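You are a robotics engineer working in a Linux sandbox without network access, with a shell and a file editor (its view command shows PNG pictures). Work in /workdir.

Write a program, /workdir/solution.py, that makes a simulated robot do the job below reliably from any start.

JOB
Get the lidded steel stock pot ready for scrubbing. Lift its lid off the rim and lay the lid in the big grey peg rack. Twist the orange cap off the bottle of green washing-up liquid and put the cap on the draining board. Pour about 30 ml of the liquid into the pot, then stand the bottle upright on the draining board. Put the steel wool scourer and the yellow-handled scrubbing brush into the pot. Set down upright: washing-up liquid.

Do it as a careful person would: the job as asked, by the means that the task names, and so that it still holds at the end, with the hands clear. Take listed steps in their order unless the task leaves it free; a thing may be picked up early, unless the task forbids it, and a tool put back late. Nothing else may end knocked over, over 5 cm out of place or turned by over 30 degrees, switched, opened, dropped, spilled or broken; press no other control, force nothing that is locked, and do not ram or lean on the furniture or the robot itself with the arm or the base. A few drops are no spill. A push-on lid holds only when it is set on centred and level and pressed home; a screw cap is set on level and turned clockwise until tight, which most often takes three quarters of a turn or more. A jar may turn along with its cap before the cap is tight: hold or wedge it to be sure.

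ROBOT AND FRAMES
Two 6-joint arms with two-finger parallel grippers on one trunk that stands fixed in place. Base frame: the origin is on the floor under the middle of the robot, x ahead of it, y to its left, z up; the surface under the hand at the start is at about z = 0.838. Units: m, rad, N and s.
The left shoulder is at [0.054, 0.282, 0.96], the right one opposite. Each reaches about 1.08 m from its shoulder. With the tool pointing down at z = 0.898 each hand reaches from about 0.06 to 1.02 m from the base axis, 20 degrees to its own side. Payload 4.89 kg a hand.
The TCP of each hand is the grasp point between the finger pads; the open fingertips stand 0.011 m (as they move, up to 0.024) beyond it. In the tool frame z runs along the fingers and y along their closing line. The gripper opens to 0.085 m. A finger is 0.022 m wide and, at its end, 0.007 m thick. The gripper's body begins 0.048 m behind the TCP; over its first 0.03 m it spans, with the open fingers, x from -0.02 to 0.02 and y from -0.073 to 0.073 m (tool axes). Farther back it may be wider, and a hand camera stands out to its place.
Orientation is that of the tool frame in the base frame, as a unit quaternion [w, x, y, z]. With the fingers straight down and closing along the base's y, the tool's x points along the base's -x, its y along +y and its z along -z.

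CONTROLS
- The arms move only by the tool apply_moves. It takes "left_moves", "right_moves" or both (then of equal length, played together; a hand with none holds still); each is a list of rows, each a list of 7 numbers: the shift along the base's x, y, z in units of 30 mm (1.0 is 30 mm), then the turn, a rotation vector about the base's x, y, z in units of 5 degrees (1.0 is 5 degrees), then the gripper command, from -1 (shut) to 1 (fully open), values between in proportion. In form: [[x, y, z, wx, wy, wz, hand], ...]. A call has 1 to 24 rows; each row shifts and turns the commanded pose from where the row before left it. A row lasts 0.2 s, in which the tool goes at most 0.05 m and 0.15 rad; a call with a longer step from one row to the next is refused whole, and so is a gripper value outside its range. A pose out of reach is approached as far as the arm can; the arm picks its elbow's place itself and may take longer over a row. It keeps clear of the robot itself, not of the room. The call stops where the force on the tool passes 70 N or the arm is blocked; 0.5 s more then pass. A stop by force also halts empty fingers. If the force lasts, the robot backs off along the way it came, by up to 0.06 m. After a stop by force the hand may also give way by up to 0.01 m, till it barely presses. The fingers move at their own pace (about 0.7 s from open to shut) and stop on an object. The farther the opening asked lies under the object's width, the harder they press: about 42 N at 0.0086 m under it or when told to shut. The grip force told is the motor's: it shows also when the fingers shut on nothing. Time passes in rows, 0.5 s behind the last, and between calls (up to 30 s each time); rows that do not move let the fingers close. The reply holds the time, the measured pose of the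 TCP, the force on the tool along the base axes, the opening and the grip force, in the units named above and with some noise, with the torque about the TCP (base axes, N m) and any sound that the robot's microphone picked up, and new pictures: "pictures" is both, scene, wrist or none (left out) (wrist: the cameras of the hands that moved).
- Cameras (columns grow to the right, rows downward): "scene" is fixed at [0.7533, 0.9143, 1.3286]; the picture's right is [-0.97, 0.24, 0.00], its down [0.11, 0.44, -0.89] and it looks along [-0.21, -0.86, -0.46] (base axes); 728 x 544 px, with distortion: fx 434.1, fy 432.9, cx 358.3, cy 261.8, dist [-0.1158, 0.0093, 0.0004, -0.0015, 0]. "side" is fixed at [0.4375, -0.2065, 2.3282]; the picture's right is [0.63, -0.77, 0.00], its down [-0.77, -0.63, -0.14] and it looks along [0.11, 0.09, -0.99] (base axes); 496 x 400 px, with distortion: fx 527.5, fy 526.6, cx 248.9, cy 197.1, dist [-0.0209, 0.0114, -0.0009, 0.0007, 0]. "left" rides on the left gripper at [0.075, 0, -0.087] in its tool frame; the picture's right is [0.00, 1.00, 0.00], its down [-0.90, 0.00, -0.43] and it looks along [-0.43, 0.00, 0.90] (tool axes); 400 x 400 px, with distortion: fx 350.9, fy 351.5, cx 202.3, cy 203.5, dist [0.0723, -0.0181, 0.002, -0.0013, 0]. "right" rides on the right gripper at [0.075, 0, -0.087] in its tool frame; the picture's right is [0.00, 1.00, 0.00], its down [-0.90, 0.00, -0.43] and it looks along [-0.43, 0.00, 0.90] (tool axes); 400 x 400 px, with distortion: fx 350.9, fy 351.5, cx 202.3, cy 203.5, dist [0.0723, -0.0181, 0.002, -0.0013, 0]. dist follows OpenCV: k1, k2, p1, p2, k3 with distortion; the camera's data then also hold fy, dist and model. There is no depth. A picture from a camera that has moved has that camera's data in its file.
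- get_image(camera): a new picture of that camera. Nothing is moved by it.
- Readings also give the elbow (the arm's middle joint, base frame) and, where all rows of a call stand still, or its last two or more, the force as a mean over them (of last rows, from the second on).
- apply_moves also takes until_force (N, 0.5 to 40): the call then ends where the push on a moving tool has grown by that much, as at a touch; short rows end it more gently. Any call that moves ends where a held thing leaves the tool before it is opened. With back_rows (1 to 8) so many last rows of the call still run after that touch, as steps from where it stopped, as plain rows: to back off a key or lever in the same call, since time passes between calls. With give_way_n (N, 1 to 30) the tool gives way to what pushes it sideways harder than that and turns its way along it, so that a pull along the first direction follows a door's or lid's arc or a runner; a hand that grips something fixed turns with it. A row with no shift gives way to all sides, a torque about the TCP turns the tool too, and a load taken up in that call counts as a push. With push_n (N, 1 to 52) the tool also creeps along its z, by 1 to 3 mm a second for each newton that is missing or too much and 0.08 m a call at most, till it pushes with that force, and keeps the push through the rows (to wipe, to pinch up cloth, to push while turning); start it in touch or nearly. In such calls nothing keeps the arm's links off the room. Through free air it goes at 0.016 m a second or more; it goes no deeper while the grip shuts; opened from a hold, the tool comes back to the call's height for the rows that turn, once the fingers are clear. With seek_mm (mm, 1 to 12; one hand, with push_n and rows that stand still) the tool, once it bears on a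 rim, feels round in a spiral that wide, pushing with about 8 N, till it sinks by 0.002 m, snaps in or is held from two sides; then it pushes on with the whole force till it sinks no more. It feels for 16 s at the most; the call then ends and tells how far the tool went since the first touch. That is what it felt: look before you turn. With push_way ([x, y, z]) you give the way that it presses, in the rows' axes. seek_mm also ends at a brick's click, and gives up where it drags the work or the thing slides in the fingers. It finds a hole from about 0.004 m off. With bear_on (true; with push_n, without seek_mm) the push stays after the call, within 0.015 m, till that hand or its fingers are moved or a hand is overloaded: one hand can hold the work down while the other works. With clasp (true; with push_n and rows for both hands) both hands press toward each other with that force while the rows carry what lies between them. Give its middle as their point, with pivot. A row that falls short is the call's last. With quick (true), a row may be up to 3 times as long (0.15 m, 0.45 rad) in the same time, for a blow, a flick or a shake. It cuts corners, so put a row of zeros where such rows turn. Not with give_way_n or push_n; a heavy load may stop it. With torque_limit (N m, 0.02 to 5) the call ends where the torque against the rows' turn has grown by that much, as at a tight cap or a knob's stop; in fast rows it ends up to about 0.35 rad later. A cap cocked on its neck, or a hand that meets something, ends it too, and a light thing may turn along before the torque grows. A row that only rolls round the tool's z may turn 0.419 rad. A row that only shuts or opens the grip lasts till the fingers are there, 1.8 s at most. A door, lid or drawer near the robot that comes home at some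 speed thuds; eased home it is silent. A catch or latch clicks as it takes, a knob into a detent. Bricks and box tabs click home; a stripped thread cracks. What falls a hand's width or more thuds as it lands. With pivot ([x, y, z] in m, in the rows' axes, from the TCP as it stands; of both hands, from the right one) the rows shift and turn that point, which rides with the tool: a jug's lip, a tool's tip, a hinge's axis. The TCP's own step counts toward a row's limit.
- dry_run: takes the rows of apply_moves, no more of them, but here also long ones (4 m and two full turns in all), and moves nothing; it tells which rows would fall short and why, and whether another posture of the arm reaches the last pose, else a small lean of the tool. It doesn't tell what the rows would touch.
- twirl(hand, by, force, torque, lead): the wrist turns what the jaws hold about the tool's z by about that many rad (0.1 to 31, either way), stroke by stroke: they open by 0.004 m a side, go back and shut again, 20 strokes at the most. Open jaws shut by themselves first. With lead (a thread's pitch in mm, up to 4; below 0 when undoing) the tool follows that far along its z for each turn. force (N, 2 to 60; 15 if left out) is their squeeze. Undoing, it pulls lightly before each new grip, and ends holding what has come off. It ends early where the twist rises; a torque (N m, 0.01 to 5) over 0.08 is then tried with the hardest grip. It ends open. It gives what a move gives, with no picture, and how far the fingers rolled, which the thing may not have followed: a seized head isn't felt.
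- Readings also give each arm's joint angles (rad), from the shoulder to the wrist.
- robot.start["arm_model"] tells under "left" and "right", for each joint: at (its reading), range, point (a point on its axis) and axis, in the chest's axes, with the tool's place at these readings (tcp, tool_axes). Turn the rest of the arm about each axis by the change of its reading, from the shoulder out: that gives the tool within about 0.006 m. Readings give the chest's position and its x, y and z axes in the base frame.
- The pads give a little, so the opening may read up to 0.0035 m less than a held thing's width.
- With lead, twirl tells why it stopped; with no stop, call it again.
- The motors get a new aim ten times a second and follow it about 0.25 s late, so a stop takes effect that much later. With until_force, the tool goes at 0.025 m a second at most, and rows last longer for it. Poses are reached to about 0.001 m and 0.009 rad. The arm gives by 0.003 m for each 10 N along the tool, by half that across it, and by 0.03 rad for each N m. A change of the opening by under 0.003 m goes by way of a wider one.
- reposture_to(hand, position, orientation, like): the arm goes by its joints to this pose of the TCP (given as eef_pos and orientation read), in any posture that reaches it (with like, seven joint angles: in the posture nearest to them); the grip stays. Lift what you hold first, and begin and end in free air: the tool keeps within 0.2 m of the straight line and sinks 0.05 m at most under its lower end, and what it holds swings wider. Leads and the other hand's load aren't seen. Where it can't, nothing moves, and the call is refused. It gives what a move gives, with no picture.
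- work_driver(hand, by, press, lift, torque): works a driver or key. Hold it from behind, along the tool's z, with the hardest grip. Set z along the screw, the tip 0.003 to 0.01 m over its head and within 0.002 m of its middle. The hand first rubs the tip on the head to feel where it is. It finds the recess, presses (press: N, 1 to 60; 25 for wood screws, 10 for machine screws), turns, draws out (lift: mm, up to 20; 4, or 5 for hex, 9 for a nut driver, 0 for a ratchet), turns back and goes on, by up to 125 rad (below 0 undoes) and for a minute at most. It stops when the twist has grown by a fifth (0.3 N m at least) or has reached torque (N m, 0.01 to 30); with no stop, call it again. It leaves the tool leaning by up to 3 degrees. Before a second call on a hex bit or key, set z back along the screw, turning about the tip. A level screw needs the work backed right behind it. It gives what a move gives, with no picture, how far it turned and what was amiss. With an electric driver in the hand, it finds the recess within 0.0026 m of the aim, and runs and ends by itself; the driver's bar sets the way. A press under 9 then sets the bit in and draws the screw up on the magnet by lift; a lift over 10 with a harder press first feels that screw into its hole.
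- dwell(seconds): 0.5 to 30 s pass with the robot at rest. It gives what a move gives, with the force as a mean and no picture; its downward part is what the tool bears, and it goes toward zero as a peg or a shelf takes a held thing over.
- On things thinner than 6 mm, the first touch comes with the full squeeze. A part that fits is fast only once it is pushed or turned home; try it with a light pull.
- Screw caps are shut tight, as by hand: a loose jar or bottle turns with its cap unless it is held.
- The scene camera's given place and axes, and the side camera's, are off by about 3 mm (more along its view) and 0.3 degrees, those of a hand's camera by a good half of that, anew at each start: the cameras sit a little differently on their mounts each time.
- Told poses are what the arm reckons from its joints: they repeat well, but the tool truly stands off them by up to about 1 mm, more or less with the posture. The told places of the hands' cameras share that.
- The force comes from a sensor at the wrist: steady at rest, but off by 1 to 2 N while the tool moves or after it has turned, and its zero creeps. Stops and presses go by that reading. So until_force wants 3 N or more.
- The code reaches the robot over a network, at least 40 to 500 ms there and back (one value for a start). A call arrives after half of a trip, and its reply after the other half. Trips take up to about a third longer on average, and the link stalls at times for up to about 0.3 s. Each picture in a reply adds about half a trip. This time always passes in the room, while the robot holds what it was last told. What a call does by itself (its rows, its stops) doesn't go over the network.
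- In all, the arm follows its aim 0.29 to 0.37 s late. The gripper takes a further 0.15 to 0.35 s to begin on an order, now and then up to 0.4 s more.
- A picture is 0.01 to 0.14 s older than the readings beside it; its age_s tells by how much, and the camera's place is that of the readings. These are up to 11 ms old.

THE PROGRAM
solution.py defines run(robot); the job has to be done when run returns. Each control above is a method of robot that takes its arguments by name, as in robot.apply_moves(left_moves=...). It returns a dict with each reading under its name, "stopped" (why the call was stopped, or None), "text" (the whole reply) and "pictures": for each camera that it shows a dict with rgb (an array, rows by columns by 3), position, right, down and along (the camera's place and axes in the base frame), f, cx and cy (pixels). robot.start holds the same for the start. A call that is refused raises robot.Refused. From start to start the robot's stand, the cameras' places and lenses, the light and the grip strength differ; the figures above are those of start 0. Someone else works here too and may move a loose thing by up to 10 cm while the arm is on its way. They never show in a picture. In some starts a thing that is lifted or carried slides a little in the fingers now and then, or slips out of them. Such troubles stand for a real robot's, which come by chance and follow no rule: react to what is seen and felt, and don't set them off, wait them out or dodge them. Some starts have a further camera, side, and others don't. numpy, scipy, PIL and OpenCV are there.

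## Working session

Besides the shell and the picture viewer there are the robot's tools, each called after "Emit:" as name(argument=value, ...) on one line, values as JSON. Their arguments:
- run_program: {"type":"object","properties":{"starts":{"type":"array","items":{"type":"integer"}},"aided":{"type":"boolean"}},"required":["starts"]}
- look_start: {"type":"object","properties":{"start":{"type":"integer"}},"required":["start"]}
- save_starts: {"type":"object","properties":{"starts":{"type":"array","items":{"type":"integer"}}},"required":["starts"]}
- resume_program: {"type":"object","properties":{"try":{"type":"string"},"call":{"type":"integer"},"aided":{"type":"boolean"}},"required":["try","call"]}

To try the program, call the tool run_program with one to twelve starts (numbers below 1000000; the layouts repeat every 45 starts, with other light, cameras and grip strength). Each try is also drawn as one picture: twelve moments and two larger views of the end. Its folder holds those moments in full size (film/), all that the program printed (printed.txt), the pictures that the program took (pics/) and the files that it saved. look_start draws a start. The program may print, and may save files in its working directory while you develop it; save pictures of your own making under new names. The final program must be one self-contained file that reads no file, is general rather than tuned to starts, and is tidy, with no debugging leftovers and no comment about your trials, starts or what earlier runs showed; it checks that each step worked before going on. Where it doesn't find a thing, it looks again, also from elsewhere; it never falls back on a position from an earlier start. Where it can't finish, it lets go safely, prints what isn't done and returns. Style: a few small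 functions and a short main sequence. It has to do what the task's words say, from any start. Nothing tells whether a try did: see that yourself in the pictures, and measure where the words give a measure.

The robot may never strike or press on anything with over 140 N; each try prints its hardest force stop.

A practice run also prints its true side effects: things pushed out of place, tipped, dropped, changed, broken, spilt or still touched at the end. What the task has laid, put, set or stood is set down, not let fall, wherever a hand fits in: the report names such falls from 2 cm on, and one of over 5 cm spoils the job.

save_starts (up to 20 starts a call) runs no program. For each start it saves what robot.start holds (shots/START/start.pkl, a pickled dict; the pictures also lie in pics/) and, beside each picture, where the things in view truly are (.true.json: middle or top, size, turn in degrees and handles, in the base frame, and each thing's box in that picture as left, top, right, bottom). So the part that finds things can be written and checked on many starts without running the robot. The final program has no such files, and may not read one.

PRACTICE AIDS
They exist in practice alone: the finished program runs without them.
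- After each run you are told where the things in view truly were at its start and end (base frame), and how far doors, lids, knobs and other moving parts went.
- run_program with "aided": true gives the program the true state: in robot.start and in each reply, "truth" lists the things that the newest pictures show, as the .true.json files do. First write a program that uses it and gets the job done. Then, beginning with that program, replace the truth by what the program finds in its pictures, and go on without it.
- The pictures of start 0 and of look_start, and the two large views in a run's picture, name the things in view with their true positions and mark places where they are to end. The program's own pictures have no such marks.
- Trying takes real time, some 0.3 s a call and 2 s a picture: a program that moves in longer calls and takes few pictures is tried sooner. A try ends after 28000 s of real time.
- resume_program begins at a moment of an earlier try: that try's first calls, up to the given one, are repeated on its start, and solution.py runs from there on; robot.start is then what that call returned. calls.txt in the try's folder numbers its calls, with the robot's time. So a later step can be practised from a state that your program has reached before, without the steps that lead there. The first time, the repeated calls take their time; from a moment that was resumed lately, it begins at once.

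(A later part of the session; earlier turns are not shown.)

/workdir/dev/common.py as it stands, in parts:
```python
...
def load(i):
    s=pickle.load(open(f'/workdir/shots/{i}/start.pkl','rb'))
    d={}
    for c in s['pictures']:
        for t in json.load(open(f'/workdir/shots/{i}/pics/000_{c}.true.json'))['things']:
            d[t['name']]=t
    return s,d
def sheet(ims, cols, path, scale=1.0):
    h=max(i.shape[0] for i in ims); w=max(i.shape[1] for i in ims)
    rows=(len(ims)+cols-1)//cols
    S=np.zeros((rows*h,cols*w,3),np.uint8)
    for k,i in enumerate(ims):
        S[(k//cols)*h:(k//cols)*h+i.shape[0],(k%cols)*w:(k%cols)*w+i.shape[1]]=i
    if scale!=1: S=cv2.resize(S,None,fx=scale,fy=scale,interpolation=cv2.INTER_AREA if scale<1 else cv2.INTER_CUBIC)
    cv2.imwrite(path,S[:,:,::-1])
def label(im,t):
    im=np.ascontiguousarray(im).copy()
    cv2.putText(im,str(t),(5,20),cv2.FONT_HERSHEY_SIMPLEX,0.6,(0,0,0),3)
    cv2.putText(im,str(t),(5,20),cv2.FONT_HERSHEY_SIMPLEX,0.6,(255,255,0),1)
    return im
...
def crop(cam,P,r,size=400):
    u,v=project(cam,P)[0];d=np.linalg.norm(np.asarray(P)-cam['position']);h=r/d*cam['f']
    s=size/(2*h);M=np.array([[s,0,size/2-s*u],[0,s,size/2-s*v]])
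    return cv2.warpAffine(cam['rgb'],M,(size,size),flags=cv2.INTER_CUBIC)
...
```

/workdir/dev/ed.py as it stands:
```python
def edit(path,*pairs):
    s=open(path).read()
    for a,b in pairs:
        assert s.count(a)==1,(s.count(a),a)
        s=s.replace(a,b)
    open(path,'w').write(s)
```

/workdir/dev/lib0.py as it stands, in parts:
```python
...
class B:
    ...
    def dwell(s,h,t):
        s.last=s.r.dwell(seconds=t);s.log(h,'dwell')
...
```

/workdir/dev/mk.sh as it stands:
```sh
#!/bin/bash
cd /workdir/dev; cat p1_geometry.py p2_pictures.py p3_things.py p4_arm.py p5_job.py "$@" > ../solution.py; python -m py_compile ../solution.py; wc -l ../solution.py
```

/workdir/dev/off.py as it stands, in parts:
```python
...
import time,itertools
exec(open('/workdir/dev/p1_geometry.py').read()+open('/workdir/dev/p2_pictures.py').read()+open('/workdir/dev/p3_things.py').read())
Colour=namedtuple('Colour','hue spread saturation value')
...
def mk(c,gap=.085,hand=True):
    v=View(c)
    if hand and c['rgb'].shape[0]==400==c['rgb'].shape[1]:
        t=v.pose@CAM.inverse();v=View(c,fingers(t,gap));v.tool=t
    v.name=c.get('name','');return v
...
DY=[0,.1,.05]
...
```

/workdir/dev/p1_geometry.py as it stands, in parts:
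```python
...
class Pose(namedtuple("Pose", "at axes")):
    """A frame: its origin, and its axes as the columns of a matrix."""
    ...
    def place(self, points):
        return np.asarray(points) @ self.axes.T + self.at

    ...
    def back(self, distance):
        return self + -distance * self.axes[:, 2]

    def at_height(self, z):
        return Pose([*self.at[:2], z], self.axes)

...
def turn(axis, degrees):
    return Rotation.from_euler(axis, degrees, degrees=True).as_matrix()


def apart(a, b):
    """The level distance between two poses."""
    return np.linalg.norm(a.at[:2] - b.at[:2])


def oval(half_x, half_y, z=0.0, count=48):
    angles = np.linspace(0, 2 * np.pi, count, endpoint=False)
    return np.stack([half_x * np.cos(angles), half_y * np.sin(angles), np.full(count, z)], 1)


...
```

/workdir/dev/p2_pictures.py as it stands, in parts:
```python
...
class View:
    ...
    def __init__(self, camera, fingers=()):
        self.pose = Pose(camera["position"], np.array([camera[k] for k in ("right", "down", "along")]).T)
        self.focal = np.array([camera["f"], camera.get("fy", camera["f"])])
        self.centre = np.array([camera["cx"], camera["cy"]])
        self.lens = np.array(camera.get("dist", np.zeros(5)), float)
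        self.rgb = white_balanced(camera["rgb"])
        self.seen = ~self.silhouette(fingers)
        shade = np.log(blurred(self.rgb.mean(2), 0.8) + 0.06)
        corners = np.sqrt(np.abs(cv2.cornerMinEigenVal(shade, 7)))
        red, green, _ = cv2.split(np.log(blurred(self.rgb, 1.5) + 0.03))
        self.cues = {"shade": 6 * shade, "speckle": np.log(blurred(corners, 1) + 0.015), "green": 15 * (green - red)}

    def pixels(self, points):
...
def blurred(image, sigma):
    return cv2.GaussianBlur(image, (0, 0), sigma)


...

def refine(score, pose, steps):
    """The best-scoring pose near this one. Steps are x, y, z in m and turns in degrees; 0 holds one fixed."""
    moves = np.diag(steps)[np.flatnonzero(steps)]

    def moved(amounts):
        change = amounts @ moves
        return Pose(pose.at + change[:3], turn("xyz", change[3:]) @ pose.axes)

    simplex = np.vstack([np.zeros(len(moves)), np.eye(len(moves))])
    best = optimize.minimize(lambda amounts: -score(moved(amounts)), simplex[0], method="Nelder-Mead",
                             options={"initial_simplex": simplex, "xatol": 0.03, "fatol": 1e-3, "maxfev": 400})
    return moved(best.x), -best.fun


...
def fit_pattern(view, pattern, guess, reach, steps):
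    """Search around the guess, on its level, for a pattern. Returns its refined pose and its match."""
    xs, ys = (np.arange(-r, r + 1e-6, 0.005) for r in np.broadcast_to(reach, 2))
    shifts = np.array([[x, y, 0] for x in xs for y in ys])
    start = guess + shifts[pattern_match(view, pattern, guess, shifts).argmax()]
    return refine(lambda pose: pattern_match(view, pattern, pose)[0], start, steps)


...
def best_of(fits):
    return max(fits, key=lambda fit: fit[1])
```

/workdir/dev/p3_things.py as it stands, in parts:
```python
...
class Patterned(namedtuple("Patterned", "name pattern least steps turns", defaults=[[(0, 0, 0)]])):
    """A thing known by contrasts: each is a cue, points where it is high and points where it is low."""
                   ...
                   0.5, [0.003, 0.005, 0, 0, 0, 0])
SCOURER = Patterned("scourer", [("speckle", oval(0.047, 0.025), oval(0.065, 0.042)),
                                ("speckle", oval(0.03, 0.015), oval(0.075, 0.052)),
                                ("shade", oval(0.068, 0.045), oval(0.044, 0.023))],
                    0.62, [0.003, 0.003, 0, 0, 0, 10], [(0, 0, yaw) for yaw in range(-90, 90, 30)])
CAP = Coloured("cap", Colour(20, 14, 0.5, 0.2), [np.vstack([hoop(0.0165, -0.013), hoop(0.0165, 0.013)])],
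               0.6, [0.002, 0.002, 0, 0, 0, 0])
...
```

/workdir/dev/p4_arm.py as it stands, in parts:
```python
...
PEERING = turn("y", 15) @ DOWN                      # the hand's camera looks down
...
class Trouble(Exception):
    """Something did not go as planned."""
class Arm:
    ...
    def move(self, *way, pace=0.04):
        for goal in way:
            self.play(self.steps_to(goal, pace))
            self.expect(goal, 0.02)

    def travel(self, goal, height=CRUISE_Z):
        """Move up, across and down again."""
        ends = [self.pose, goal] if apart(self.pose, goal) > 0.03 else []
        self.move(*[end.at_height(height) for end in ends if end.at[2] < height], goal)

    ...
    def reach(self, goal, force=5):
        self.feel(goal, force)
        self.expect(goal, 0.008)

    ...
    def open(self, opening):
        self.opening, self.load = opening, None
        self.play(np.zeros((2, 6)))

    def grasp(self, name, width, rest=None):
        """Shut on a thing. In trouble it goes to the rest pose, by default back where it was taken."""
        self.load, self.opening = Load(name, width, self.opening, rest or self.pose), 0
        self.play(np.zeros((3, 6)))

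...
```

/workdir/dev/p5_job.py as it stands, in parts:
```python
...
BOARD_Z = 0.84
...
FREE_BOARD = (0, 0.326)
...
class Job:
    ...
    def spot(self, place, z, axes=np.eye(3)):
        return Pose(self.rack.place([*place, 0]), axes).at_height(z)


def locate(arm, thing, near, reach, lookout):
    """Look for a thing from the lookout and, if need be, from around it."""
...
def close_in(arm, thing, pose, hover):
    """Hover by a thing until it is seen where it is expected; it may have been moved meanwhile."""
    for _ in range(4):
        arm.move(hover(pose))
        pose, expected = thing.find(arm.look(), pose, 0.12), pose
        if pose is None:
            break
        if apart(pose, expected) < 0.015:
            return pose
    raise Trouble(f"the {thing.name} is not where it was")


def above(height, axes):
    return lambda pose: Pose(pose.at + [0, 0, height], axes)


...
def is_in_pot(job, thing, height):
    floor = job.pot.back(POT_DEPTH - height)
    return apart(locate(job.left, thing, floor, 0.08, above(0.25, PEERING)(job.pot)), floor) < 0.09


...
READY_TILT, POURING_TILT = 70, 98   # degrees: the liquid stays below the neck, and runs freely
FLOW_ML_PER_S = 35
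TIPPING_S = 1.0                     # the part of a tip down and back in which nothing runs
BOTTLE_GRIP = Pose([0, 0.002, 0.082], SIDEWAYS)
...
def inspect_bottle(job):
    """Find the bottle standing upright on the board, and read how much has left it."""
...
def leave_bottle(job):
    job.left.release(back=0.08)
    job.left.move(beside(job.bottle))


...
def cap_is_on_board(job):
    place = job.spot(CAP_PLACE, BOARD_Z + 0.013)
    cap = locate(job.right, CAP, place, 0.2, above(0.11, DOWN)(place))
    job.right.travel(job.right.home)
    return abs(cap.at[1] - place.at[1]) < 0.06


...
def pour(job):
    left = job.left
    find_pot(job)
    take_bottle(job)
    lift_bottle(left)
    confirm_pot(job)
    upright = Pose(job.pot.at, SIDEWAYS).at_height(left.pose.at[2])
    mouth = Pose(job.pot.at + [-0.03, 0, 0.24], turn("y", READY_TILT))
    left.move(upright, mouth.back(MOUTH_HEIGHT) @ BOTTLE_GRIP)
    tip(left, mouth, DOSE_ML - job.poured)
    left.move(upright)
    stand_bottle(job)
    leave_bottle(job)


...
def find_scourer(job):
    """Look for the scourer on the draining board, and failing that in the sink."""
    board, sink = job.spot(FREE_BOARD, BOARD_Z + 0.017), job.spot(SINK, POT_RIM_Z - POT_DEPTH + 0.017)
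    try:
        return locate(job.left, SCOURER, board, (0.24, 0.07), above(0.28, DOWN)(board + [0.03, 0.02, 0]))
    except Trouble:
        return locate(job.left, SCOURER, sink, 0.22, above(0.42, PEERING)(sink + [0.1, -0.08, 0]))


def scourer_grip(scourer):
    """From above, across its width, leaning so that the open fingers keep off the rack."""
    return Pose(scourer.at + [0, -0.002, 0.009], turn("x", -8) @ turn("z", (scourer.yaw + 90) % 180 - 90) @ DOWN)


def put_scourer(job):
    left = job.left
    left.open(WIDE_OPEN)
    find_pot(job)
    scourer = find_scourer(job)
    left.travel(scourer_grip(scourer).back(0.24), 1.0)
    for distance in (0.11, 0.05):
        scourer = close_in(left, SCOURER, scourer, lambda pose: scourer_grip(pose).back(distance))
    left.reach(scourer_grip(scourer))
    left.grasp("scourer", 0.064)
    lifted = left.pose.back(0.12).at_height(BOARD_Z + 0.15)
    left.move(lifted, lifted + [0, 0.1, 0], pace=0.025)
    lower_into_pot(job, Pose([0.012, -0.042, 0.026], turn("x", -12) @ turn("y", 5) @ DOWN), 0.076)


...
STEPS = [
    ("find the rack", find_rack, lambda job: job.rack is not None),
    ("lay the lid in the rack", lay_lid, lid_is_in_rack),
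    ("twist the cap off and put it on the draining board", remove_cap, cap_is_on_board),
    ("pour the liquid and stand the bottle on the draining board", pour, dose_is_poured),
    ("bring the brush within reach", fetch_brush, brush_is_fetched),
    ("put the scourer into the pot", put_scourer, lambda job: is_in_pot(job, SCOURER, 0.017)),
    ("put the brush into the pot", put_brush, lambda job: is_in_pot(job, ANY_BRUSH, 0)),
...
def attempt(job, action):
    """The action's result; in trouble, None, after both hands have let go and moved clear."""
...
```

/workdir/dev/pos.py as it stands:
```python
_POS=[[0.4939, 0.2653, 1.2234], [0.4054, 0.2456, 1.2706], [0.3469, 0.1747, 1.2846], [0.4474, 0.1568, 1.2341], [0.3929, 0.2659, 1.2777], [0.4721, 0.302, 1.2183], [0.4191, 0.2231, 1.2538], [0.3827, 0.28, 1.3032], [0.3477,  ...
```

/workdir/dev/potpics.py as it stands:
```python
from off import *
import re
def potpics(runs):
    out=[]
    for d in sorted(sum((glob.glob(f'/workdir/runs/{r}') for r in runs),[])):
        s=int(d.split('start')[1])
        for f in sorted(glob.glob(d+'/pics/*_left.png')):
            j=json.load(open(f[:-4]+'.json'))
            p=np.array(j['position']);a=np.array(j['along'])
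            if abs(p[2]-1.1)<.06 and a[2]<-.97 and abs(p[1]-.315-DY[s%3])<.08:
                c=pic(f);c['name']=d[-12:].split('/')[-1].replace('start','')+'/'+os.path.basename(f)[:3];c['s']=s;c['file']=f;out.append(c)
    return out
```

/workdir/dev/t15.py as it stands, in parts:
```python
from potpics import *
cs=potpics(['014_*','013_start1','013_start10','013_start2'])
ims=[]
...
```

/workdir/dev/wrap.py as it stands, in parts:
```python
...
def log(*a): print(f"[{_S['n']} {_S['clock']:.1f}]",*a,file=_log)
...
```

View /workdir/view/a1.png

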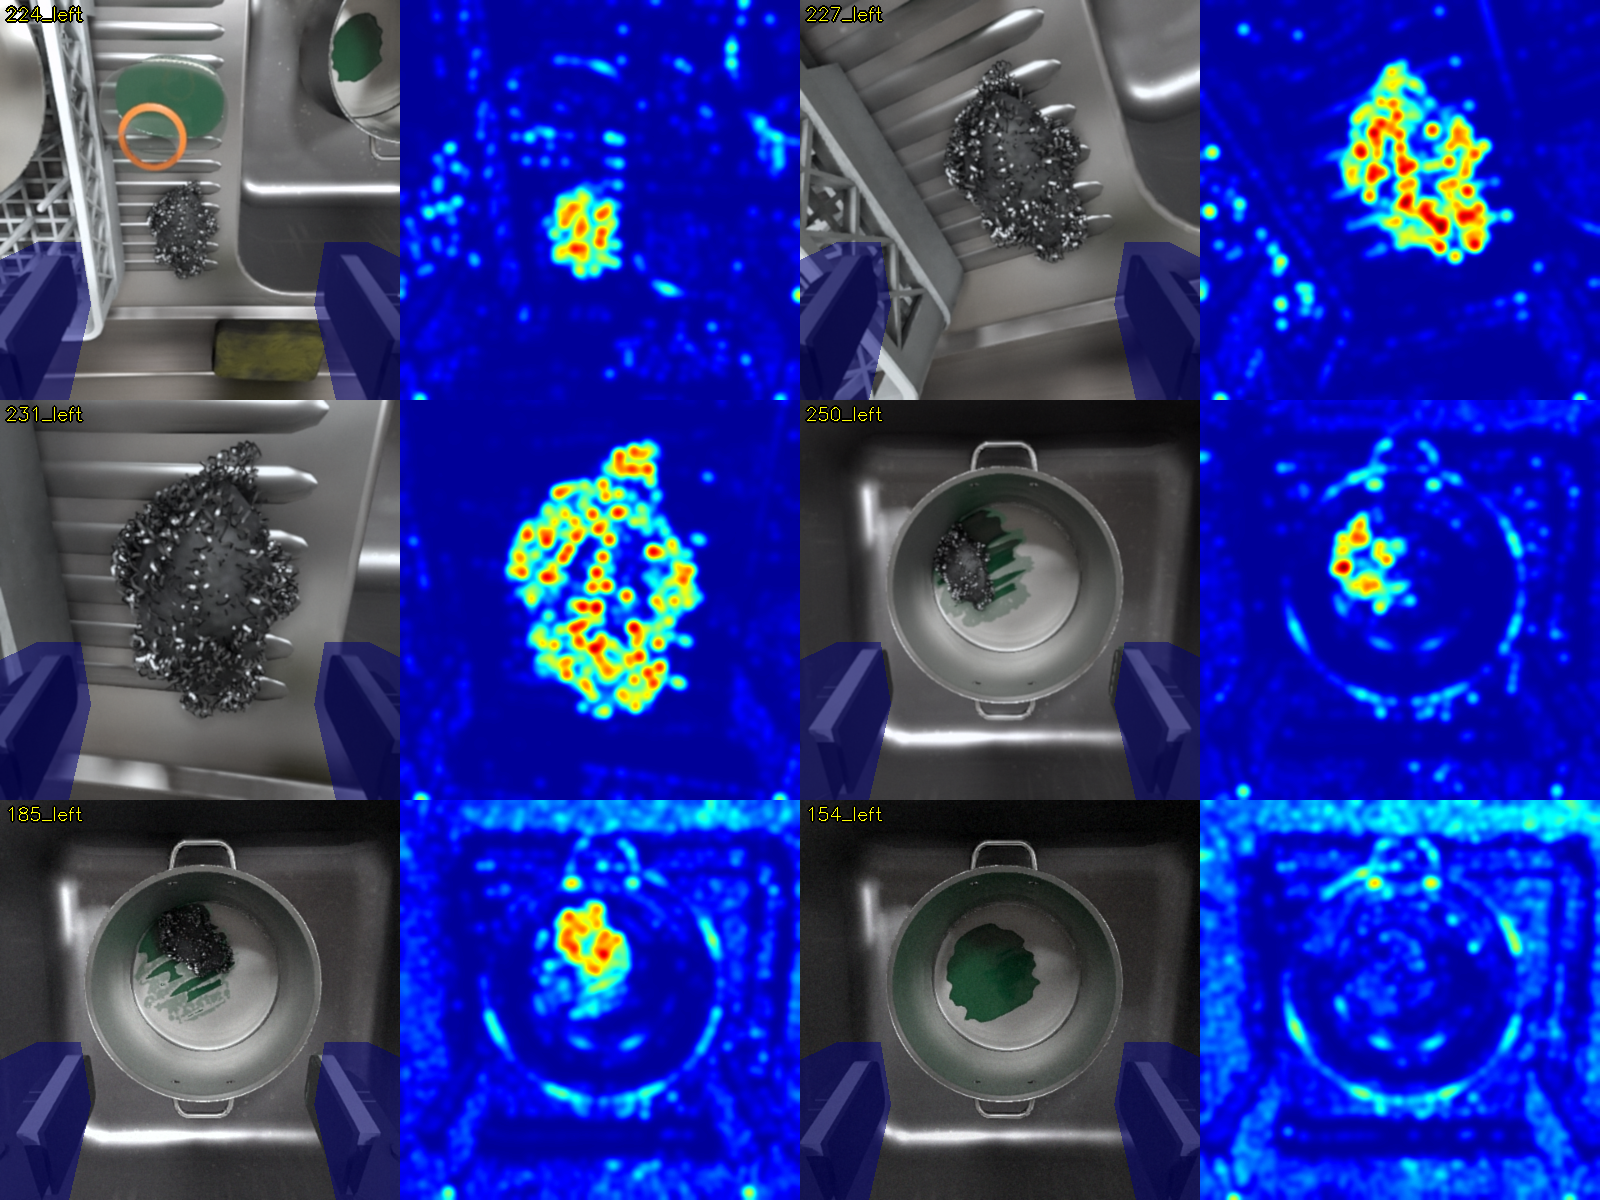

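```bash
cd /workdir/dev; python - <<'E'
from ed import edit
edit('p2_pictures.py',
('''        shade = np.log(blurred(self.rgb.mean(2), 0.8) + 0.06)
        corners = np.sqrt(np.abs(cv2.cornerMinEigenVal(shade, 7)))
        red, green, _ = cv2.split(np.log(blurred(self.rgb, 1.5) + 0.03))
        self.cues = {"shade": 6 * shade, "speckle": np.log(blurred(corners, 1) + 0.015), "green": 15 * (green - red)}
''','''        self.cues = cues(self.rgb)
'''),
('''def refine(score''','''def cues(rgb):
    """Maps of brightness, fine texture, tiny highlights and greenness that hardly change with the light."""
    shade = np.log(blurred(rgb.mean(2), 0.8) + 0.06)
    corners = np.sqrt(np.abs(cv2.cornerMinEigenVal(shade, 7)))
    strokes = (np.ones((1, 7)), np.ones((7, 1)), np.eye(5), np.eye(5)[::-1])
    specks = np.min([cv2.morphologyEx(shade, cv2.MORPH_TOPHAT, np.uint8(stroke)) for stroke in strokes], 0)
    red, green, _ = cv2.split(np.log(blurred(rgb, 1.5) + 0.03))
    return {"shade": 6 * shade, "speckle": np.log(blurred(corners, 1) + 0.015),
            "glitter": np.log(blurred(specks, 4) + 0.008), "green": 15 * (green - red)}


def refine(score'''))
E
cat > t17.py <<'E'
from potpics import *
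import sys
pats={'A':[('glitter',oval(.047,.025),oval(.068,.045)),('glitter',oval(.03,.015),oval(.075,.052))],
'B':[('glitter',oval(.047,.025),oval(.068,.045)),('glitter',oval(.03,.015),oval(.075,.052)),("shade", oval(0.068, 0.045), oval(0.044, 0.023))]}
def fit(v,pat,near,reach): return best_of(fit_pattern(v,pat,near@Pose(axes=turn('z',y)),reach,SCOURER.steps) for y in range(-90,90,45))
if sys.argv[1]=='pot':
  R={}
  for c in potpics(['014_*','013_start1','013_start10','013_start2']):
    if c['name'].endswith('009'): continue
    v=mk(c);floor=Pose([.609,.319+DY[c['s']%3],.577])
    R[c['name']]=[round(fit(v,p,floor,.08)[1],2) for p in pats.values()]
  print(sorted(tuple(map(float,r)) for r in R.values()))
else:
  for d in sorted(glob.glob('/workdir/runs/01[234]_*')):
    s=int(d.split('start')[1]);T=np.array([.8,.01+DY[s%3],.857])
    for f in sorted(glob.glob(d+'/pics/*_left.png')):
        j=json.load(open(f[:-4]+'.json'));p=np.array(j['position']);a=np.array(j['along']);u=(T-p)/np.linalg.norm(T-p)
        if u@a>.9 and p[0]>.45 and a[2]<-.8 and p[1]-T[1]<.15:
            v=mk(pic(f));o=''
            for p_ in pats.values():
                q,m=fit(v,p_,Pose(T-[.05,0,0]),(.15,.05));o+=f' | {m:.2f} {np.round((q.at-T)[:2]*1e3)} {(q.yaw+90)%180-90:.0f}'
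            print(d[14:].replace('_start','/'),f[-12:-9],f'{p[2]:.2f}',o)
E
(python t17.py pot > /tmp/a.txt & python t17.py b > /tmp/b.txt; wait); cat /tmp/a.txt /tmp/b.txt
```

```text
[(0.13, 0.18), (0.15, 0.33), (0.16, 0.31), (0.17, 0.2), (0.17, 0.22), (0.17, 0.23), (0.17, 0.28), (0.17, 0.37), (0.17, 0.42), (0.18, 0.23), (0.18, 0.23), (0.18, 0.31), (0.18, 0.38), (0.19, 0.16), (0.19, 0.19), (0.19, 0.22), (0.19, 0.33), (0.19, 0.38), (0.19, 0.39), (0.19, 0.39), (0.19, 0.4), (0.2, 0.17), (0.2, 0.24), (0.2, 0.3), (0.2, 0.33), (0.2, 0.35), (0.2, 0.36), (0.2, 0.39), (0.21, 0.17), (0.21, 0.2), (0.21, 0.21), (0.21, 0.39), (0.21, 0.39), (0.22, 0.19), (0.23, 0.26), (0.23, 0.35), (0.23, 0.38), (0.24, 0.4), (0.26, 0.24), (0.49, 0.46), (0.59, 0.57), (0.6, 0.52), (0.6, 0.57), (0.61, 0.59), (0.63, 0.51), (0.66, 0.57), (0.66, 0.58), (0.66, 0.59), (0.66, 0.61), (0.67, 0.57), (0.67, 0.61), (0.67, 0.62), (0.67, 0.76), (0.7, 0.44), (0.7, 0.67), (0.71, 0.48), (0.71, 0.59), (0.73, 0.78), (0.73, 0.81), (0.74, 0.77), (0.74, 0.81), (0.74, 0.82), (0.75, 0.76), (0.75, 0.81), (0.75, 0.82), (0.76, 0.83), (0.78, 0.75), (0.78, 0.78)]
012/10 182 1.24  | 0.80 [11. -1.] 1 | 0.82 [8. 1.] -2
012/10 186 1.06  | 0.73 [ 4. -1.] -1 | 0.77 [5. 1.] 2
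012/10 189 1.00  | 0.68 [-4. -6.] 0 | 0.72 [ 5. -0.] -1
012/11 148 1.24  | 0.80 [5. 1.] 4 | 0.82 [3. 3.] -4
012/11 153 1.06  | 0.71 [2. 3.] -5 | 0.77 [1. 3.] -2
012/11 155 1.06  | 0.77 [-3.  7.] 2 | 0.81 [2. 3.] 1
012/11 157 1.06  | 0.72 [ 5. -3.] 21 | 0.77 [1. 3.] -1
012/11 159 1.00  | 0.67 [3. 0.] -3 | 0.73 [4. 4.] 3
012/13 148 1.24  | 0.83 [4. 1.] 2 | 0.85 [3. 4.] -3
012/13 153 1.06  | 0.78 [-4.  7.] 2 | 0.80 [0. 5.] 2
012/13 155 1.00  | 0.73 [-2.  6.] 0 | 0.79 [-1.  3.] -8
012/14 147 1.24  | 0.80 [7. 1.] 2 | 0.82 [6. 3.] -2
012/14 152 1.06  | 0.74 [-3.  8.] 3 | 0.77 [2. 4.] 2
012/14 154 1.00  | 0.65 [-1.  6.] 1 | 0.69 [-0.  6.] 3
012/2 148 1.24  | 0.84 [4. 2.] 2 | 0.86 [4. 4.] -4
012/2 152 1.06  | 0.75 [2. 1.] 3 | 0.81 [2. 4.] 2
012/2 154 1.00  | 0.70 [-2.  6.] 1 | 0.71 [1. 4.] 1
012/7 147 1.24  | 0.83 [3. 1.] 3 | 0.85 [3. 3.] -3
012/7 152 1.06  | 0.78 [2. 2.] -0 | 0.82 [1. 3.] 0
012/7 154 1.06  | 0.76 [4. 1.] -3 | 0.80 [2. 5.] -0
012/7 156 1.00  | 0.75 [-5. -0.] 12 | 0.79 [-3. -0.] 8
012/8 148 1.24  | 0.82 [7. 1.] 2 | 0.83 [6. 3.] 0
012/8 153 1.06  | 0.74 [ 5. -1.] 2 | 0.79 [6. 6.] 4
012/8 155 1.00  | 0.70 [-0.  8.] 2 | 0.78 [-2. -2.] 11
013/1 151 1.22  | 0.80 [-3.  3.] 14 | 0.82 [-2.  2.] 13
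013/1 154 1.06  | 0.79 [-3.  7.] 2 | 0.82 [3. 3.] 1
013/1 156 1.06  | 0.75 [3. 4.] 1 | 0.79 [2. 5.] 0
013/1 158 1.00  | 0.68 [5. 4.] 1 | 0.75 [4. 4.] 1
013/10 148 1.23  | 0.78 [ 7. -1.] 5 | 0.81 [ 5. -4.] 3
013/10 151 1.05  | 0.74 [ 1. -0.] 4 | 0.80 [ 3. -1.] 2
013/10 153 1.06  | 0.71 [-4. -4.] 1 | 0.76 [6. 1.] -4
013/10 155 1.00  | 0.65 [ 9. -5.] 31 | 0.73 [5. 1.] -3
013/12 148 1.22  | 0.81 [4. 5.] -0 | 0.80 [ 0. -0.] 2
013/12 151 1.06  | 0.73 [4. 3.] -1 | 0.77 [4. 3.] -5
013/12 153 1.00  | 0.66 [ 7. -3.] 32 | 0.73 [4. 2.] -4
013/2 148 1.23  | 0.86 [3. 2.] 5 | 0.84 [0. 4.] 8
013/2 151 1.06  | 0.74 [1. 2.] 2 | 0.79 [2. 4.] 1
013/2 153 1.00  | 0.70 [-2.  6.] 2 | 0.74 [0. 2.] -3
013/3 038 1.27  | 0.87 [-9. -9.] -9 | 0.86 [-10.  -6.] -1
013/9 184 1.22  | 0.82 [5. 4.] 6 | 0.83 [1. 3.] 3
013/9 187 1.06  | 0.78 [-0.  8.] 4 | 0.80 [6. 6.] 1
013/9 190 1.06  | 0.74 [6. 7.] -0 | 0.80 [1. 8.] -4
013/9 192 1.00  | 0.71 [-4.  2.] 6 | 0.78 [ 0. 10.] -2
014/1 160 1.22  | 0.83 [-2.  6.] 14 | 0.83 [-2.  2.] 13
014/1 164 1.06  | 0.73 [ 4. -0.] 15 | 0.78 [4. 4.] 2
014/1 166 1.00  | 0.71 [-6. -3.] 3 | 0.73 [-1.  4.] -2
014/12 224 1.23  | 0.80 [5. 5.] 4 | 0.81 [-0.  1.] 9
014/12 227 1.06  | 0.73 [3. 4.] 0 | 0.79 [3. 4.] 2
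014/12 229 1.06  | 0.71 [8. 2.] 10 | 0.77 [5. 4.] 2
014/12 231 1.00  | 0.64 [5. 1.] 3 | 0.73 [5. 3.] -5
014/12 277 1.22  | 0.16 [-110.   -5.] 90 | 0.27 [-164.   19.] 17
014/12 279 1.24  | 0.24 [-175.   -1.] 84 | 0.31 [-144.   20.] 9
014/12 281 1.24  | 0.17 [-163.   29.] 21 | 0.31 [-165.    3.] 69
014/12 283 1.26  | 0.18 [14. 51.] 13 | 0.30 [-152.   -1.] -72
014/13 158 1.23  | 0.85 [4. 1.] 5 | 0.85 [-1. -1.] 3
014/13 161 1.06  | 0.76 [3. 2.] -2 | 0.81 [2. 3.] 2
014/13 163 1.00  | 0.73 [-2.  6.] 2 | 0.78 [-1.  2.] -8
014/8 159 1.22  | 0.82 [1. 2.] 15 | 0.84 [-1. -0.] 7
014/8 162 1.06  | 0.78 [5. 1.] 2 | 0.81 [0. 4.] -0
014/8 164 1.06  | 0.75 [5. 4.] 1 | 0.81 [4. 5.] -3
014/8 166 1.00  | 0.73 [-1. -2.] 5 | 0.77 [2. 6.] -3
```

```bash
cd /workdir/dev; ./lg 014_start12 pour fetch | grep -v 'gap 0.085\|FIND\|mv r' | cut -c1-170; python slides.py 014; for s in 0 4 5 8; do ./lg 014_start$s pour fetch | grep -v 'gap 0.08\|FIND\|mv r' | head -24 | grep TRUE | cut -c1-170 | sed 's/TRUE washing-up liquid//' | tr '\n' ' '; echo; done
```

```text
[58 120.2] ===== pour real 230
[59 121.8] mv l [0.6299, 0.165, 1.13] F [0.1, -0.6, -0.3] gap 0.0848  
[60 125.6] mv l [0.6107, 0.3285, 1.1302] F [-1.5, 5.5, 1.9] gap 0.0848  
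[61 127.1] mv l [0.6104, 0.3288, 0.996] F [-0.9, 5.4, 2.5] gap 0.0848  
[63 132.1] mv l [0.611, 0.3284, 1.1299] F [-1.2, 5.2, 1.9] gap 0.0848  
[64 135.8] mv l [0.6305, 0.1654, 1.1296] F [0.0, -0.3, 0.0] gap 0.0848  
[65 137.4] mv l [0.6296, 0.165, 0.9854] F [0.1, -0.2, 0.2] gap 0.0848  
[67 138.6] mv l [0.6289, 0.1644, 0.9855] F [0.6, -0.2, 0.0] gap 0.0848  
[69 138.6] LEVEL 0.1115
[70 140.4] mv l [0.629, 0.0875, 0.9218] F [0.8, 0.1, 0.6] gap 0.0848  
[71 144.8] mv l [0.6298, 0.0172, 0.9212] F [-0.7, -0.1, -0.4] gap 0.0848  
[72 146.9] mv l [0.6292, 0.0165, 0.9215] F [-0.2, 0.1, 0.5] gap 0.0531  
[73 149.0]   TRUE washing-up liquid [0.629, 0.011, 1.028] -91.0 0
[73 149.0] mv l [0.6293, 0.0172, 1.0119] F [-0.5, -0.1, -5.1] gap 0.0544  
[73 149.0] TROUBLE the bottle has slid in the fingers
[74 150.6] dwell l [0.6293, 0.0172, 1.0117] F [-0.5, -0.1, -5.2] gap 0.0544  
[76 153.1] dwell l [0.6293, 0.0172, 1.0118] F [-0.2, -0.7, -5.0] gap 0.0544  
[77 154.0]   TRUE washing-up liquid [0.632, 0.01, 0.998] -91.0 0
[77 154.0] mv l [0.6327, 0.0167, 0.9822] F [-0.5, -0.5, -4.8] gap 0.0544  
[78 157.0]   TRUE washing-up liquid [0.632, 0.011, 0.96] -95.0 0
[78 157.0] mv l [0.6325, 0.0165, 0.9443] F [0.3, -0.3, -2.4] gap 0.0541 STOP  12 (left hand): TOUCH
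[88 175.6] LEVEL 0.1113
[88 175.6] POURED 0.3569999999999607 real 325
[99 193.3] LEVEL 0.1113
[102 201.6] mv l [0.633, 0.0205, 0.9223] F [-0.1, -1.0, 0.4] gap 0.0531  
[103 203.5]   TRUE washing-up liquid [0.634, 0.01, 1.018] -95.0 0
[103 203.5] mv l [0.6337, 0.0202, 1.0122] F [0.4, -0.4, -5.1] gap 0.0544  
[103 203.5] TROUBLE the bottle has slid in the fingers
[104 205.2] dwell l [0.6337, 0.0203, 1.012] F [0.3, -0.3, -4.9] gap 0.0544  
[106 207.7] dwell l [0.6337, 0.0203, 1.012] F [0.2, -0.8, -5.1] gap 0.0544  
[107 208.7]   TRUE washing-up liquid [0.632, 0.007, 0.988] -95.0 1
[107 208.7] mv l [0.6324, 0.0173, 0.9818] F [0.6, -1.0, -4.6] gap 0.0544  
[108 211.3]   TRUE washing-up liquid [0.632, 0.007, 0.96] -95.0 0
[108 211.3] mv l [0.6325, 0.0172, 0.9542] F [0.5, 0.3, -3.6] gap 0.0544 STOP  10 (left hand): TOUCH
[118 230.2] LEVEL 0.1114
[118 230.2] POURED 0.0 real 410
[129 247.7] LEVEL 0.1114
[132 256.0] mv l [0.632, 0.015, 0.9224] F [-0.6, 0.7, -0.1] gap 0.0531  
[133 257.9]   TRUE washing-up liquid [0.633, 0.007, 1.05] -95.0 0
[133 257.9] mv l [0.6328, 0.0148, 1.0122] F [0.3, -0.2, -5.0] gap 0.0531  
[135 260.5]   TRUE washing-up liquid [0.598, 0.306, 1.05] -95.0 0
[135 260.5] mv l [0.5981, 0.3132, 1.0119] F [-0.5, -0.3, -5.1] gap 0.0531  
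[136 263.1]   TRUE washing-up liquid [0.455, 0.308, 0.949] -92.0 70
[136 263.1] mv l [0.4192, 0.3151, 0.9366] F [2.9, 2.1, -5.9] gap 0.0531  
[136 263.1] TIP 98 1.7 real 467
[137 266.2] mv l [0.419, 0.3159, 0.9376] F [2.1, 2.1, -5.5] gap 0.0531  
[138 266.2] tipped real 540
[139 269.0]   TRUE washing-up liquid [0.598, 0.305, 1.05] -95.0 0
[139 269.0] mv l [0.5981, 0.3121, 1.0117] F [-0.3, -0.7, -4.9] gap 0.0531  
[140 271.4]   TRUE washing-up liquid [0.633, 0.009, 1.049] -95.0 0
[140 271.4] mv l [0.6325, 0.0168, 1.0113] F [-0.1, -0.1, -4.5] gap 0.0531  
[141 272.3]   TRUE washing-up liquid [0.632, 0.009, 1.02] -95.0 0
[141 272.3] mv l [0.6321, 0.0171, 0.9821] F [-0.1, 0.2, -4.3] gap 0.0531  
[142 276.5]   TRUE washing-up liquid [0.632, 0.011, 0.96] -95.0 0
[142 276.5] mv l [0.6322, 0.0185, 0.9227] F [0.1, -0.3, -4.0] gap 0.0531 STOP  18 (left hand): TOUCH
[150 283.1] LEVEL 0.1067
[150 283.1] POURED 16.778999999999886 real 583
[154 290.4] ===== fetch_brush real 597
014_start0 ot lid/l#14 +1s dz0.04 d+3 a3>11 g-1 | liquid/l#80 +14s dz0.09 d-5 a70>1 g+0 | liquid/l#108 +5s dz0.09 d-5 a0>0 g+0
014_start1 liquid/l#77 +8s dz0.01 d-8 a0>70 g+0 |  brush/r#110 +10s dz0.12 d+0 a0>4 g-1 | courer/l#142 +5s dz-0.00 d-1 a1>5 g+0
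014_start12 liquid/l#73 +2s dz0.09 d-22 a0>0 g+1 | liquid/l#103 +2s dz0.09 d-27 a0>0 g+1
014_start13 courer/l#145 +21s dz-0.28 d+1 a5>3 g-3
014_start3 liquid/l#108 +6s dz0.09 d-4 a0>0 g+0
014_start4 
014_start5 liquid/l#82 +24s dz0.00 d-5 a0>0 g+0 | liquid/l#108 +9s dz0.01 d-7 a1>70 g+0
014_start6 
014_start8 
014_start9 
[73 153.0]    [0.626, 0.009, 0.96] -92.0 0 [74 155.0]    [0.627, 0.009, 1.049] -92.0 0 [76 158.0]    [0.6, 0.302, 1.05] -92.0 0 [77 160.6]    [0.452, 0.304, 0.947] -92.0 70 [80 166.9]    [0.6, 0.304, 1.041] -95.0 1 [81 169.4]    [0.633, 0.006, 1.04] -95.0 1 [82 170.4]    [0.634, 0.007, 1.011] -95.0 1 [83 174.1]    [0.633, 0.005, 0.961] -95.0 1 
[73 150.6]    [0.628, 0.11, 1.05] -91.0 0 [75 153.3]    [0.6, 0.409, 1.051] -91.0 0 [76 155.9]    [0.455, 0.412, 0.944] -91.0 70 [79 161.5]    [0.6, 0.409, 1.05] -91.0 0 [80 163.8]    [0.633, 0.106, 1.049] -91.0 0 [81 165.0]    [0.634, 0.107, 1.02] -91.0 0 [82 169.1]    [0.632, 0.107, 0.96] -91.0 0 
[73 167.4]    [0.627, 0.059, 1.05] -91.0 0 [75 170.9]    [0.598, 0.357, 1.05] -92.0 0 [76 173.7]    [0.456, 0.358, 0.947] -91.0 70 [79 181.0]    [0.597, 0.356, 1.052] -92.0 1 [80 183.7]    [0.629, 0.058, 1.051] -92.0 0 [81 184.9]    [0.63, 0.059, 1.02] -92.0 0 [82 189.0]    [0.63, 0.058, 0.96] -95.0 0 
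[74 149.6]    [0.629, 0.059, 1.05] -90.0 0 [76 152.3]    [0.601, 0.355, 1.05] -91.0 0 [77 154.8]    [0.458, 0.356, 0.945] -90.0 70 [80 160.5]    [0.601, 0.355, 1.05] -90.0 1 [81 162.8]    [0.625, 0.053, 1.05] -91.0 0 [82 163.7]    [0.628, 0.052, 1.02] -91.0 1 [83 167.8]    [0.626, 0.051, 0.96] -91.0 0 
```

```bash
cd /workdir/dev; cat > t18.py <<'E'
from potpics import *
ims=[]
for c in potpics(['014_*']):
    if c['name'] in('014_0/119','014_1/119','014_13/117','014_3/119','014_4/117','014_5/118','014_6/118','014_8/118','014_9/117','014_4/153'): ims.append(label(c['rgb'][40:340,50:350],c['name']))
for s in (0,4,5,6,1):
    f=sorted(glob.glob(f'/workdir/runs/014_start{s}/pics/*_scene.png'))[2];c=pic(f)
    ims.append(label(crop(c,[.56,.315+DY[s%3],.85],.3,300),s))
sheet(ims,5,'/workdir/view/a1.png')
E
python t18.py
```

```text
(no output)
```

View /workdir/view/a1.png

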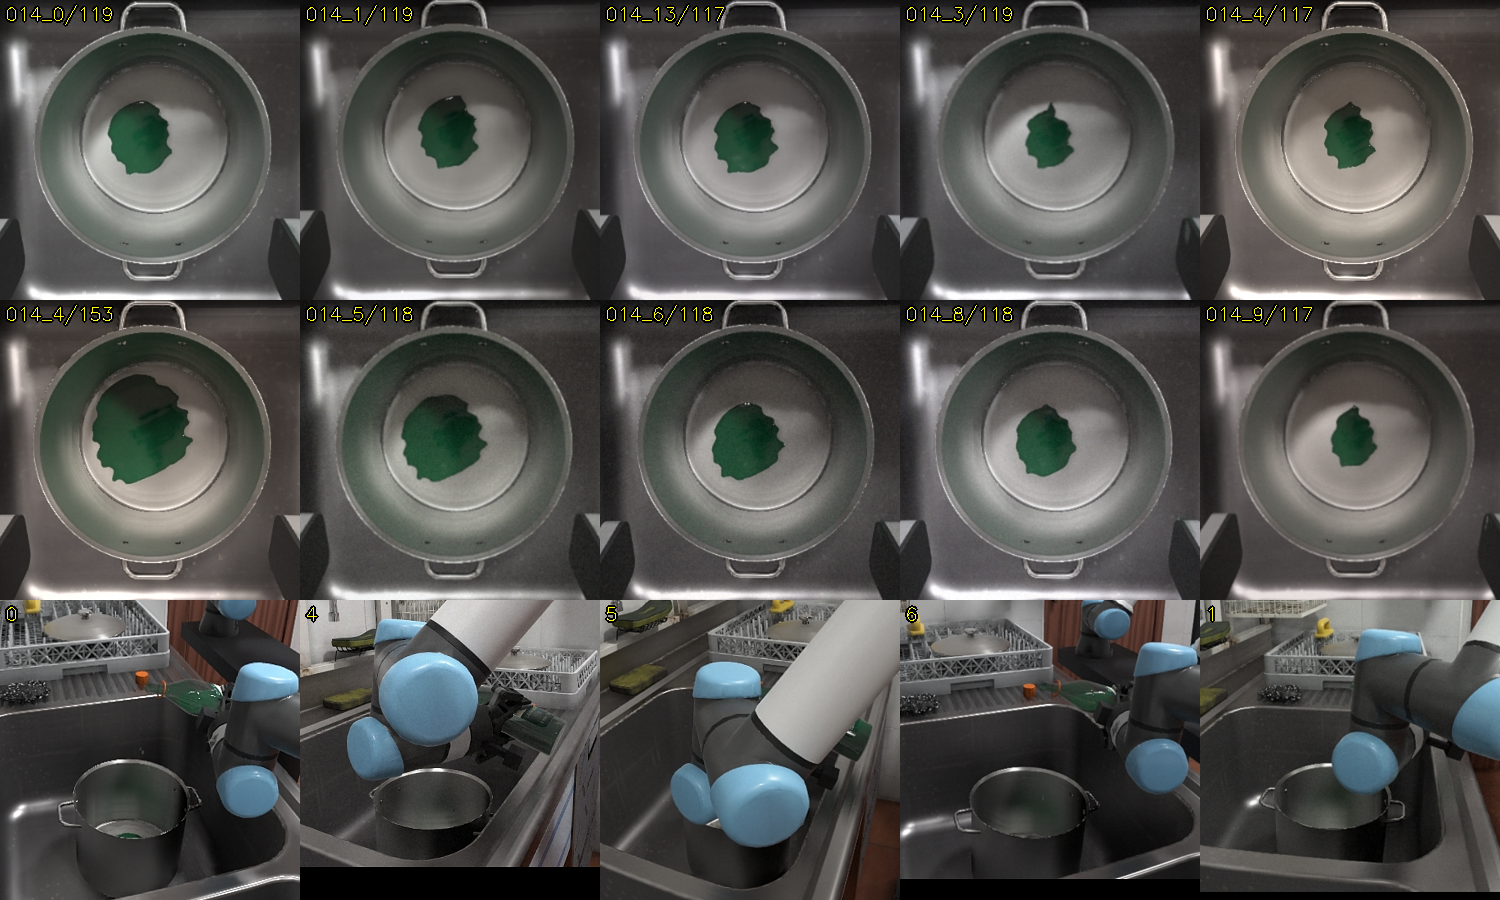

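```bash
cd /workdir/dev; python slides.py 011; python slides.py 012; ./lg 012_start10 pour fetch | sed -n 14,32p | cut -c1-200; ./lg 012_start2 put_brush end | sed -n 14,28p | cut -c1-200
```

```text
011_start1 ot lid/l#18 +11s dz0.32 d+2 a5>9 g-0 | courer/l#145 +9s dz0.14 d-1 a0>4 g+0
011_start2 liquid/l#75 +3s dz0.04 d-32 a0>1 g+2 | courer/l#145 +8s dz0.15 d+0 a2>6 g+0
011_start3 
012_start10 liquid/l#75 +2s dz0.04 d-24 a0>1 g+2 | liquid/l#77 +4s dz0.07 d+150 a1>4 g-55
012_start11 
012_start12 ot lid/l#17 +9s dz0.40 d+2 a3>7 g-0 | lid/r#49 +14s dz-0.18 d-4 a1>0 g+0
012_start13 
012_start14 
012_start15 
012_start2 liquid/l#78 +8s dz0.05 d-6 a0>0 g-1 |  brush/r#100 +9s dz0.04 d-0 a1>24 g-3 |  brush/l#157 +4s dz0.07 d+376 a1>106 g-26
012_start7  brush/r#99 +5s dz0.04 d-2 a1>23 g-4
012_start8 
012_start9 
[73 143.8] mv l [0.6284, 0.1227, 0.9236] F [-0.3, 0.2, 0.0] gap 0.0851  
[74 146.3] mv l [0.6285, 0.1228, 0.9234] F [-0.5, -0.2, -0.1] gap 0.0536  
[75 148.1]   TRUE washing-up liquid [0.628, 0.109, 0.966] -92.0 1
[75 148.1] mv l [0.6282, 0.1231, 0.9632] F [-0.4, -1.0, -5.3] gap 0.0553  
[76 148.1] FIND pot's rim ok 0.49 [0.5945 0.4221 0.7508] yaw 0.0 tilt 3.1
[77 150.6]   TRUE washing-up liquid [0.626, 0.164, 0.96] -82.0 4
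[77 150.6] mv l [0.6111, 0.3237, 0.9938] F [0.0, -1.0, -0.3] gap 0.0 STOP  8 (left hand): the held thing left the tool 
[77 150.6] TROUBLE the bottle is not in the fingers
[78 152.2] dwell l [0.6106, 0.3246, 0.992] F [-0.3, -0.5, -0.2] gap 0.0  
[79 153.1] mv r [0.3203, -0.3297, 1.2002] F [0.7, -0.2, -0.9] gap 0.05  
[80 154.7] dwell l [0.6106, 0.3245, 0.992] F [0.0, 0.2, -0.2] gap 0.0  
[81 156.8] mv l [0.6109, 0.3234, 0.9921] F [-0.3, -0.4, -0.1] gap 0.0848  
[82 162.1] mv l [0.6108, 0.4088, 1.022] F [-0.4, -0.7, -0.4] gap 0.0848  
[83 163.3] mv l [0.6107, 0.4087, 1.1298] F [0.1, 0.0, 0.1] gap 0.0848  
[84 167.0] mv l [0.4999, 0.3403, 1.2194] F [0.4, 2.4, 1.2] gap 0.0848  
[85 170.7] mv l [0.6272, 0.2676, 1.13] F [0.1, 0.3, 0.2] gap 0.0848  
[86 172.2] mv l [0.6266, 0.2683, 0.9849] F [0.4, 0.2, 0.7] gap 0.0848  
[87 172.2] FIND bottle ok 0.77 [0.6228 0.177  0.84  ] yaw 0.0 tilt 0.0
[88 173.6] mv l [0.6222, 0.3267, 0.985] F [0.4, -0.3, 0.1] gap 0.0848  
[156 308.7] mv l [0.4263, 0.0927, 0.953] F [0.2, 0.1, -2.1] gap 0.0256  
[157 311.0]   TRUE scrubbing brush [0.491, 0.224, 0.574] 151.0 106
[157 311.0] mv l [0.4864, 0.2527, 0.9833] F [0.3, -0.4, -0.3] gap 0.0 STOP  5 (left hand): the held thing left the tool NOTE heard: thud
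[157 311.0] TROUBLE the brush is not in the fingers
[158 312.7] dwell l [0.4864, 0.2527, 0.9832] F [0.4, -0.1, -0.4] gap 0.0  
[159 313.8] mv r [0.3194, -0.3297, 1.1998] F [0.3, 2.0, -3.2] gap 0.0451  
[160 315.4] dwell l [0.4864, 0.2527, 0.9832] F [0.1, -0.3, -0.3] gap 0.0  
[161 317.9] mv l [0.4864, 0.2527, 0.9832] F [0.3, -0.3, -0.1] gap 0.0605  
[162 323.3] mv l [0.4859, 0.2527, 1.0733] F [-0.4, 0.2, -0.7] gap 0.0605  
[163 324.6] mv l [0.4859, 0.2527, 1.1296] F [0.0, 0.1, -0.7] gap 0.0605  
[164 327.8] mv l [0.5009, 0.3405, 1.2199] F [-3.3, 3.7, -0.9] gap 0.0605  
[165 329.5] mv l [0.5966, 0.3635, 1.1295] F [-3.9, 4.3, -0.2] gap 0.0605  
[166 331.1] mv l [0.5972, 0.3636, 1.0022] F [-3.3, 4.1, -0.2] gap 0.0605  
[167 331.1] FIND brush MISS -1.00 [0.6018 0.3664 0.6412] yaw -0.1 tilt 2.9
[168 333.0] mv l [0.597, 0.3637, 1.1296] F [-3.8, 4.2, -0.7] gap 0.0605  
```

```bash
cd /workdir/dev; python - <<'E'
from ed import edit
edit('p3_things.py',
('''SCOURER = Patterned("scourer", [("speckle", oval(0.047, 0.025), oval(0.065, 0.042)),
                                ("speckle", oval(0.03, 0.015), oval(0.075, 0.052)),
                                ("shade", oval(0.068, 0.045), oval(0.044, 0.023))],
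                    0.62, [0.003, 0.003, 0, 0, 0, 10], [(0, 0, yaw) for yaw in range(-90, 90, 30)])
''','''SCOURER = Patterned("scourer", [("glitter", oval(0.047, 0.025), oval(0.068, 0.045)),
                                ("glitter", oval(0.03, 0.015), oval(0.075, 0.052)),
                                ("shade", oval(0.068, 0.045), oval(0.044, 0.023))],
                    0.52, [0.003, 0.003, 0, 0, 0, 10], [(0, 0, yaw) for yaw in range(-90, 90, 30)])
WET_SCOURER = SCOURER._replace(pattern=SCOURER.pattern[:2], least=0.4)
'''))
edit('p5_job.py',
('FLOW_ML_PER_S = 35','FLOW_ML_PER_S = 26'),
('TIPPING_S = 1.0 ','TIPPING_S = 1.08'),
('job.pot.at + [-0.03, 0, 0.24]','job.pot.at + [-0.03, 0.04, 0.24]'),
('is_in_pot(job, SCOURER','is_in_pot(job, WET_SCOURER'),
('''        return locate(job.left, SCOURER, sink, 0.22, above(0.42, PEERING)(sink + [0.1, -0.08, 0]))
''','''        scourer = locate(job.left, WET_SCOURER, sink, 0.22, above(0.42, PEERING)(sink + [0.1, -0.08, 0]))
    if apart(scourer, job.pot) < 0.2:
        raise Trouble("the hand has no room between the scourer and the pot")
    return scourer
'''),
('''    left.travel(scourer_grip(scourer).back(0.24), 1.0)
    for distance in (0.11, 0.05):
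''','''    left.travel(scourer_grip(scourer).back(0.11).at_height(BOARD_Z + 0.15), 1.1)
    for distance in (0.11, 0.05):
        left.reach(scourer_grip(scourer).back(distance))
'''),
('''    for _ in range(4):
        attempt(job, step)''','''    for _ in range(6):
        attempt(job, step)'''),
('''    return abs(cap.at[1] - place.at[1]) < 0.06''','''    return np.all(np.abs(cap.at - job.spot(FREE_BOARD, BOARD_Z).at)[:2] < (0.24, 0.06))'''),
)
E
cat > cal.py <<'E'
_tip=tip;_lift=lift_bottle
def _weigh(arm,t):
    f=[arm.robot.dwell(seconds=.5)['left_wrist_force'][2] for _ in range(12)];log('WEIGH',t,round(np.mean(f),3),round(np.std(f),3));return np.mean(f)
def _weight(job):
    l=job.left;inspect_bottle(job);l.move(job.bottle @ BOTTLE_GRIP + [0, 0.07, 0]);l.move(job.bottle @ BOTTLE_GRIP);w=[]
    for k in range(2):
        a=_weigh(l,'empty');l.grasp('bottle',.054);p=l.pose;l.move(p+[0,0,.015]);b=_weigh(l,'full');l.move(p+[0,0,.001],pace=.005);l.open(.085);c=_weigh(l,'empty');w.append((a+c)/2-b)
    log('WEIGHT',w);leave_bottle(job)
def _cal(job):
    global DOSE_ML
    _weight(job)
    for DOSE_ML in (50,150):
        pour(job);_weight(job);log('POURED',job.poured)
_run2=run
def run(robot):
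    n=[i for i in (3,4,6) if np.allclose(_POS[i],robot.start['left_eef_pos'],atol=2e-4)]
    if n: STEPS[3:]=[('cal',_cal,lambda j:True)]
    _run2(robot)
E
./mk.sh wrap.py pos.py cal.py
```

```text
860 ../solution.py
```

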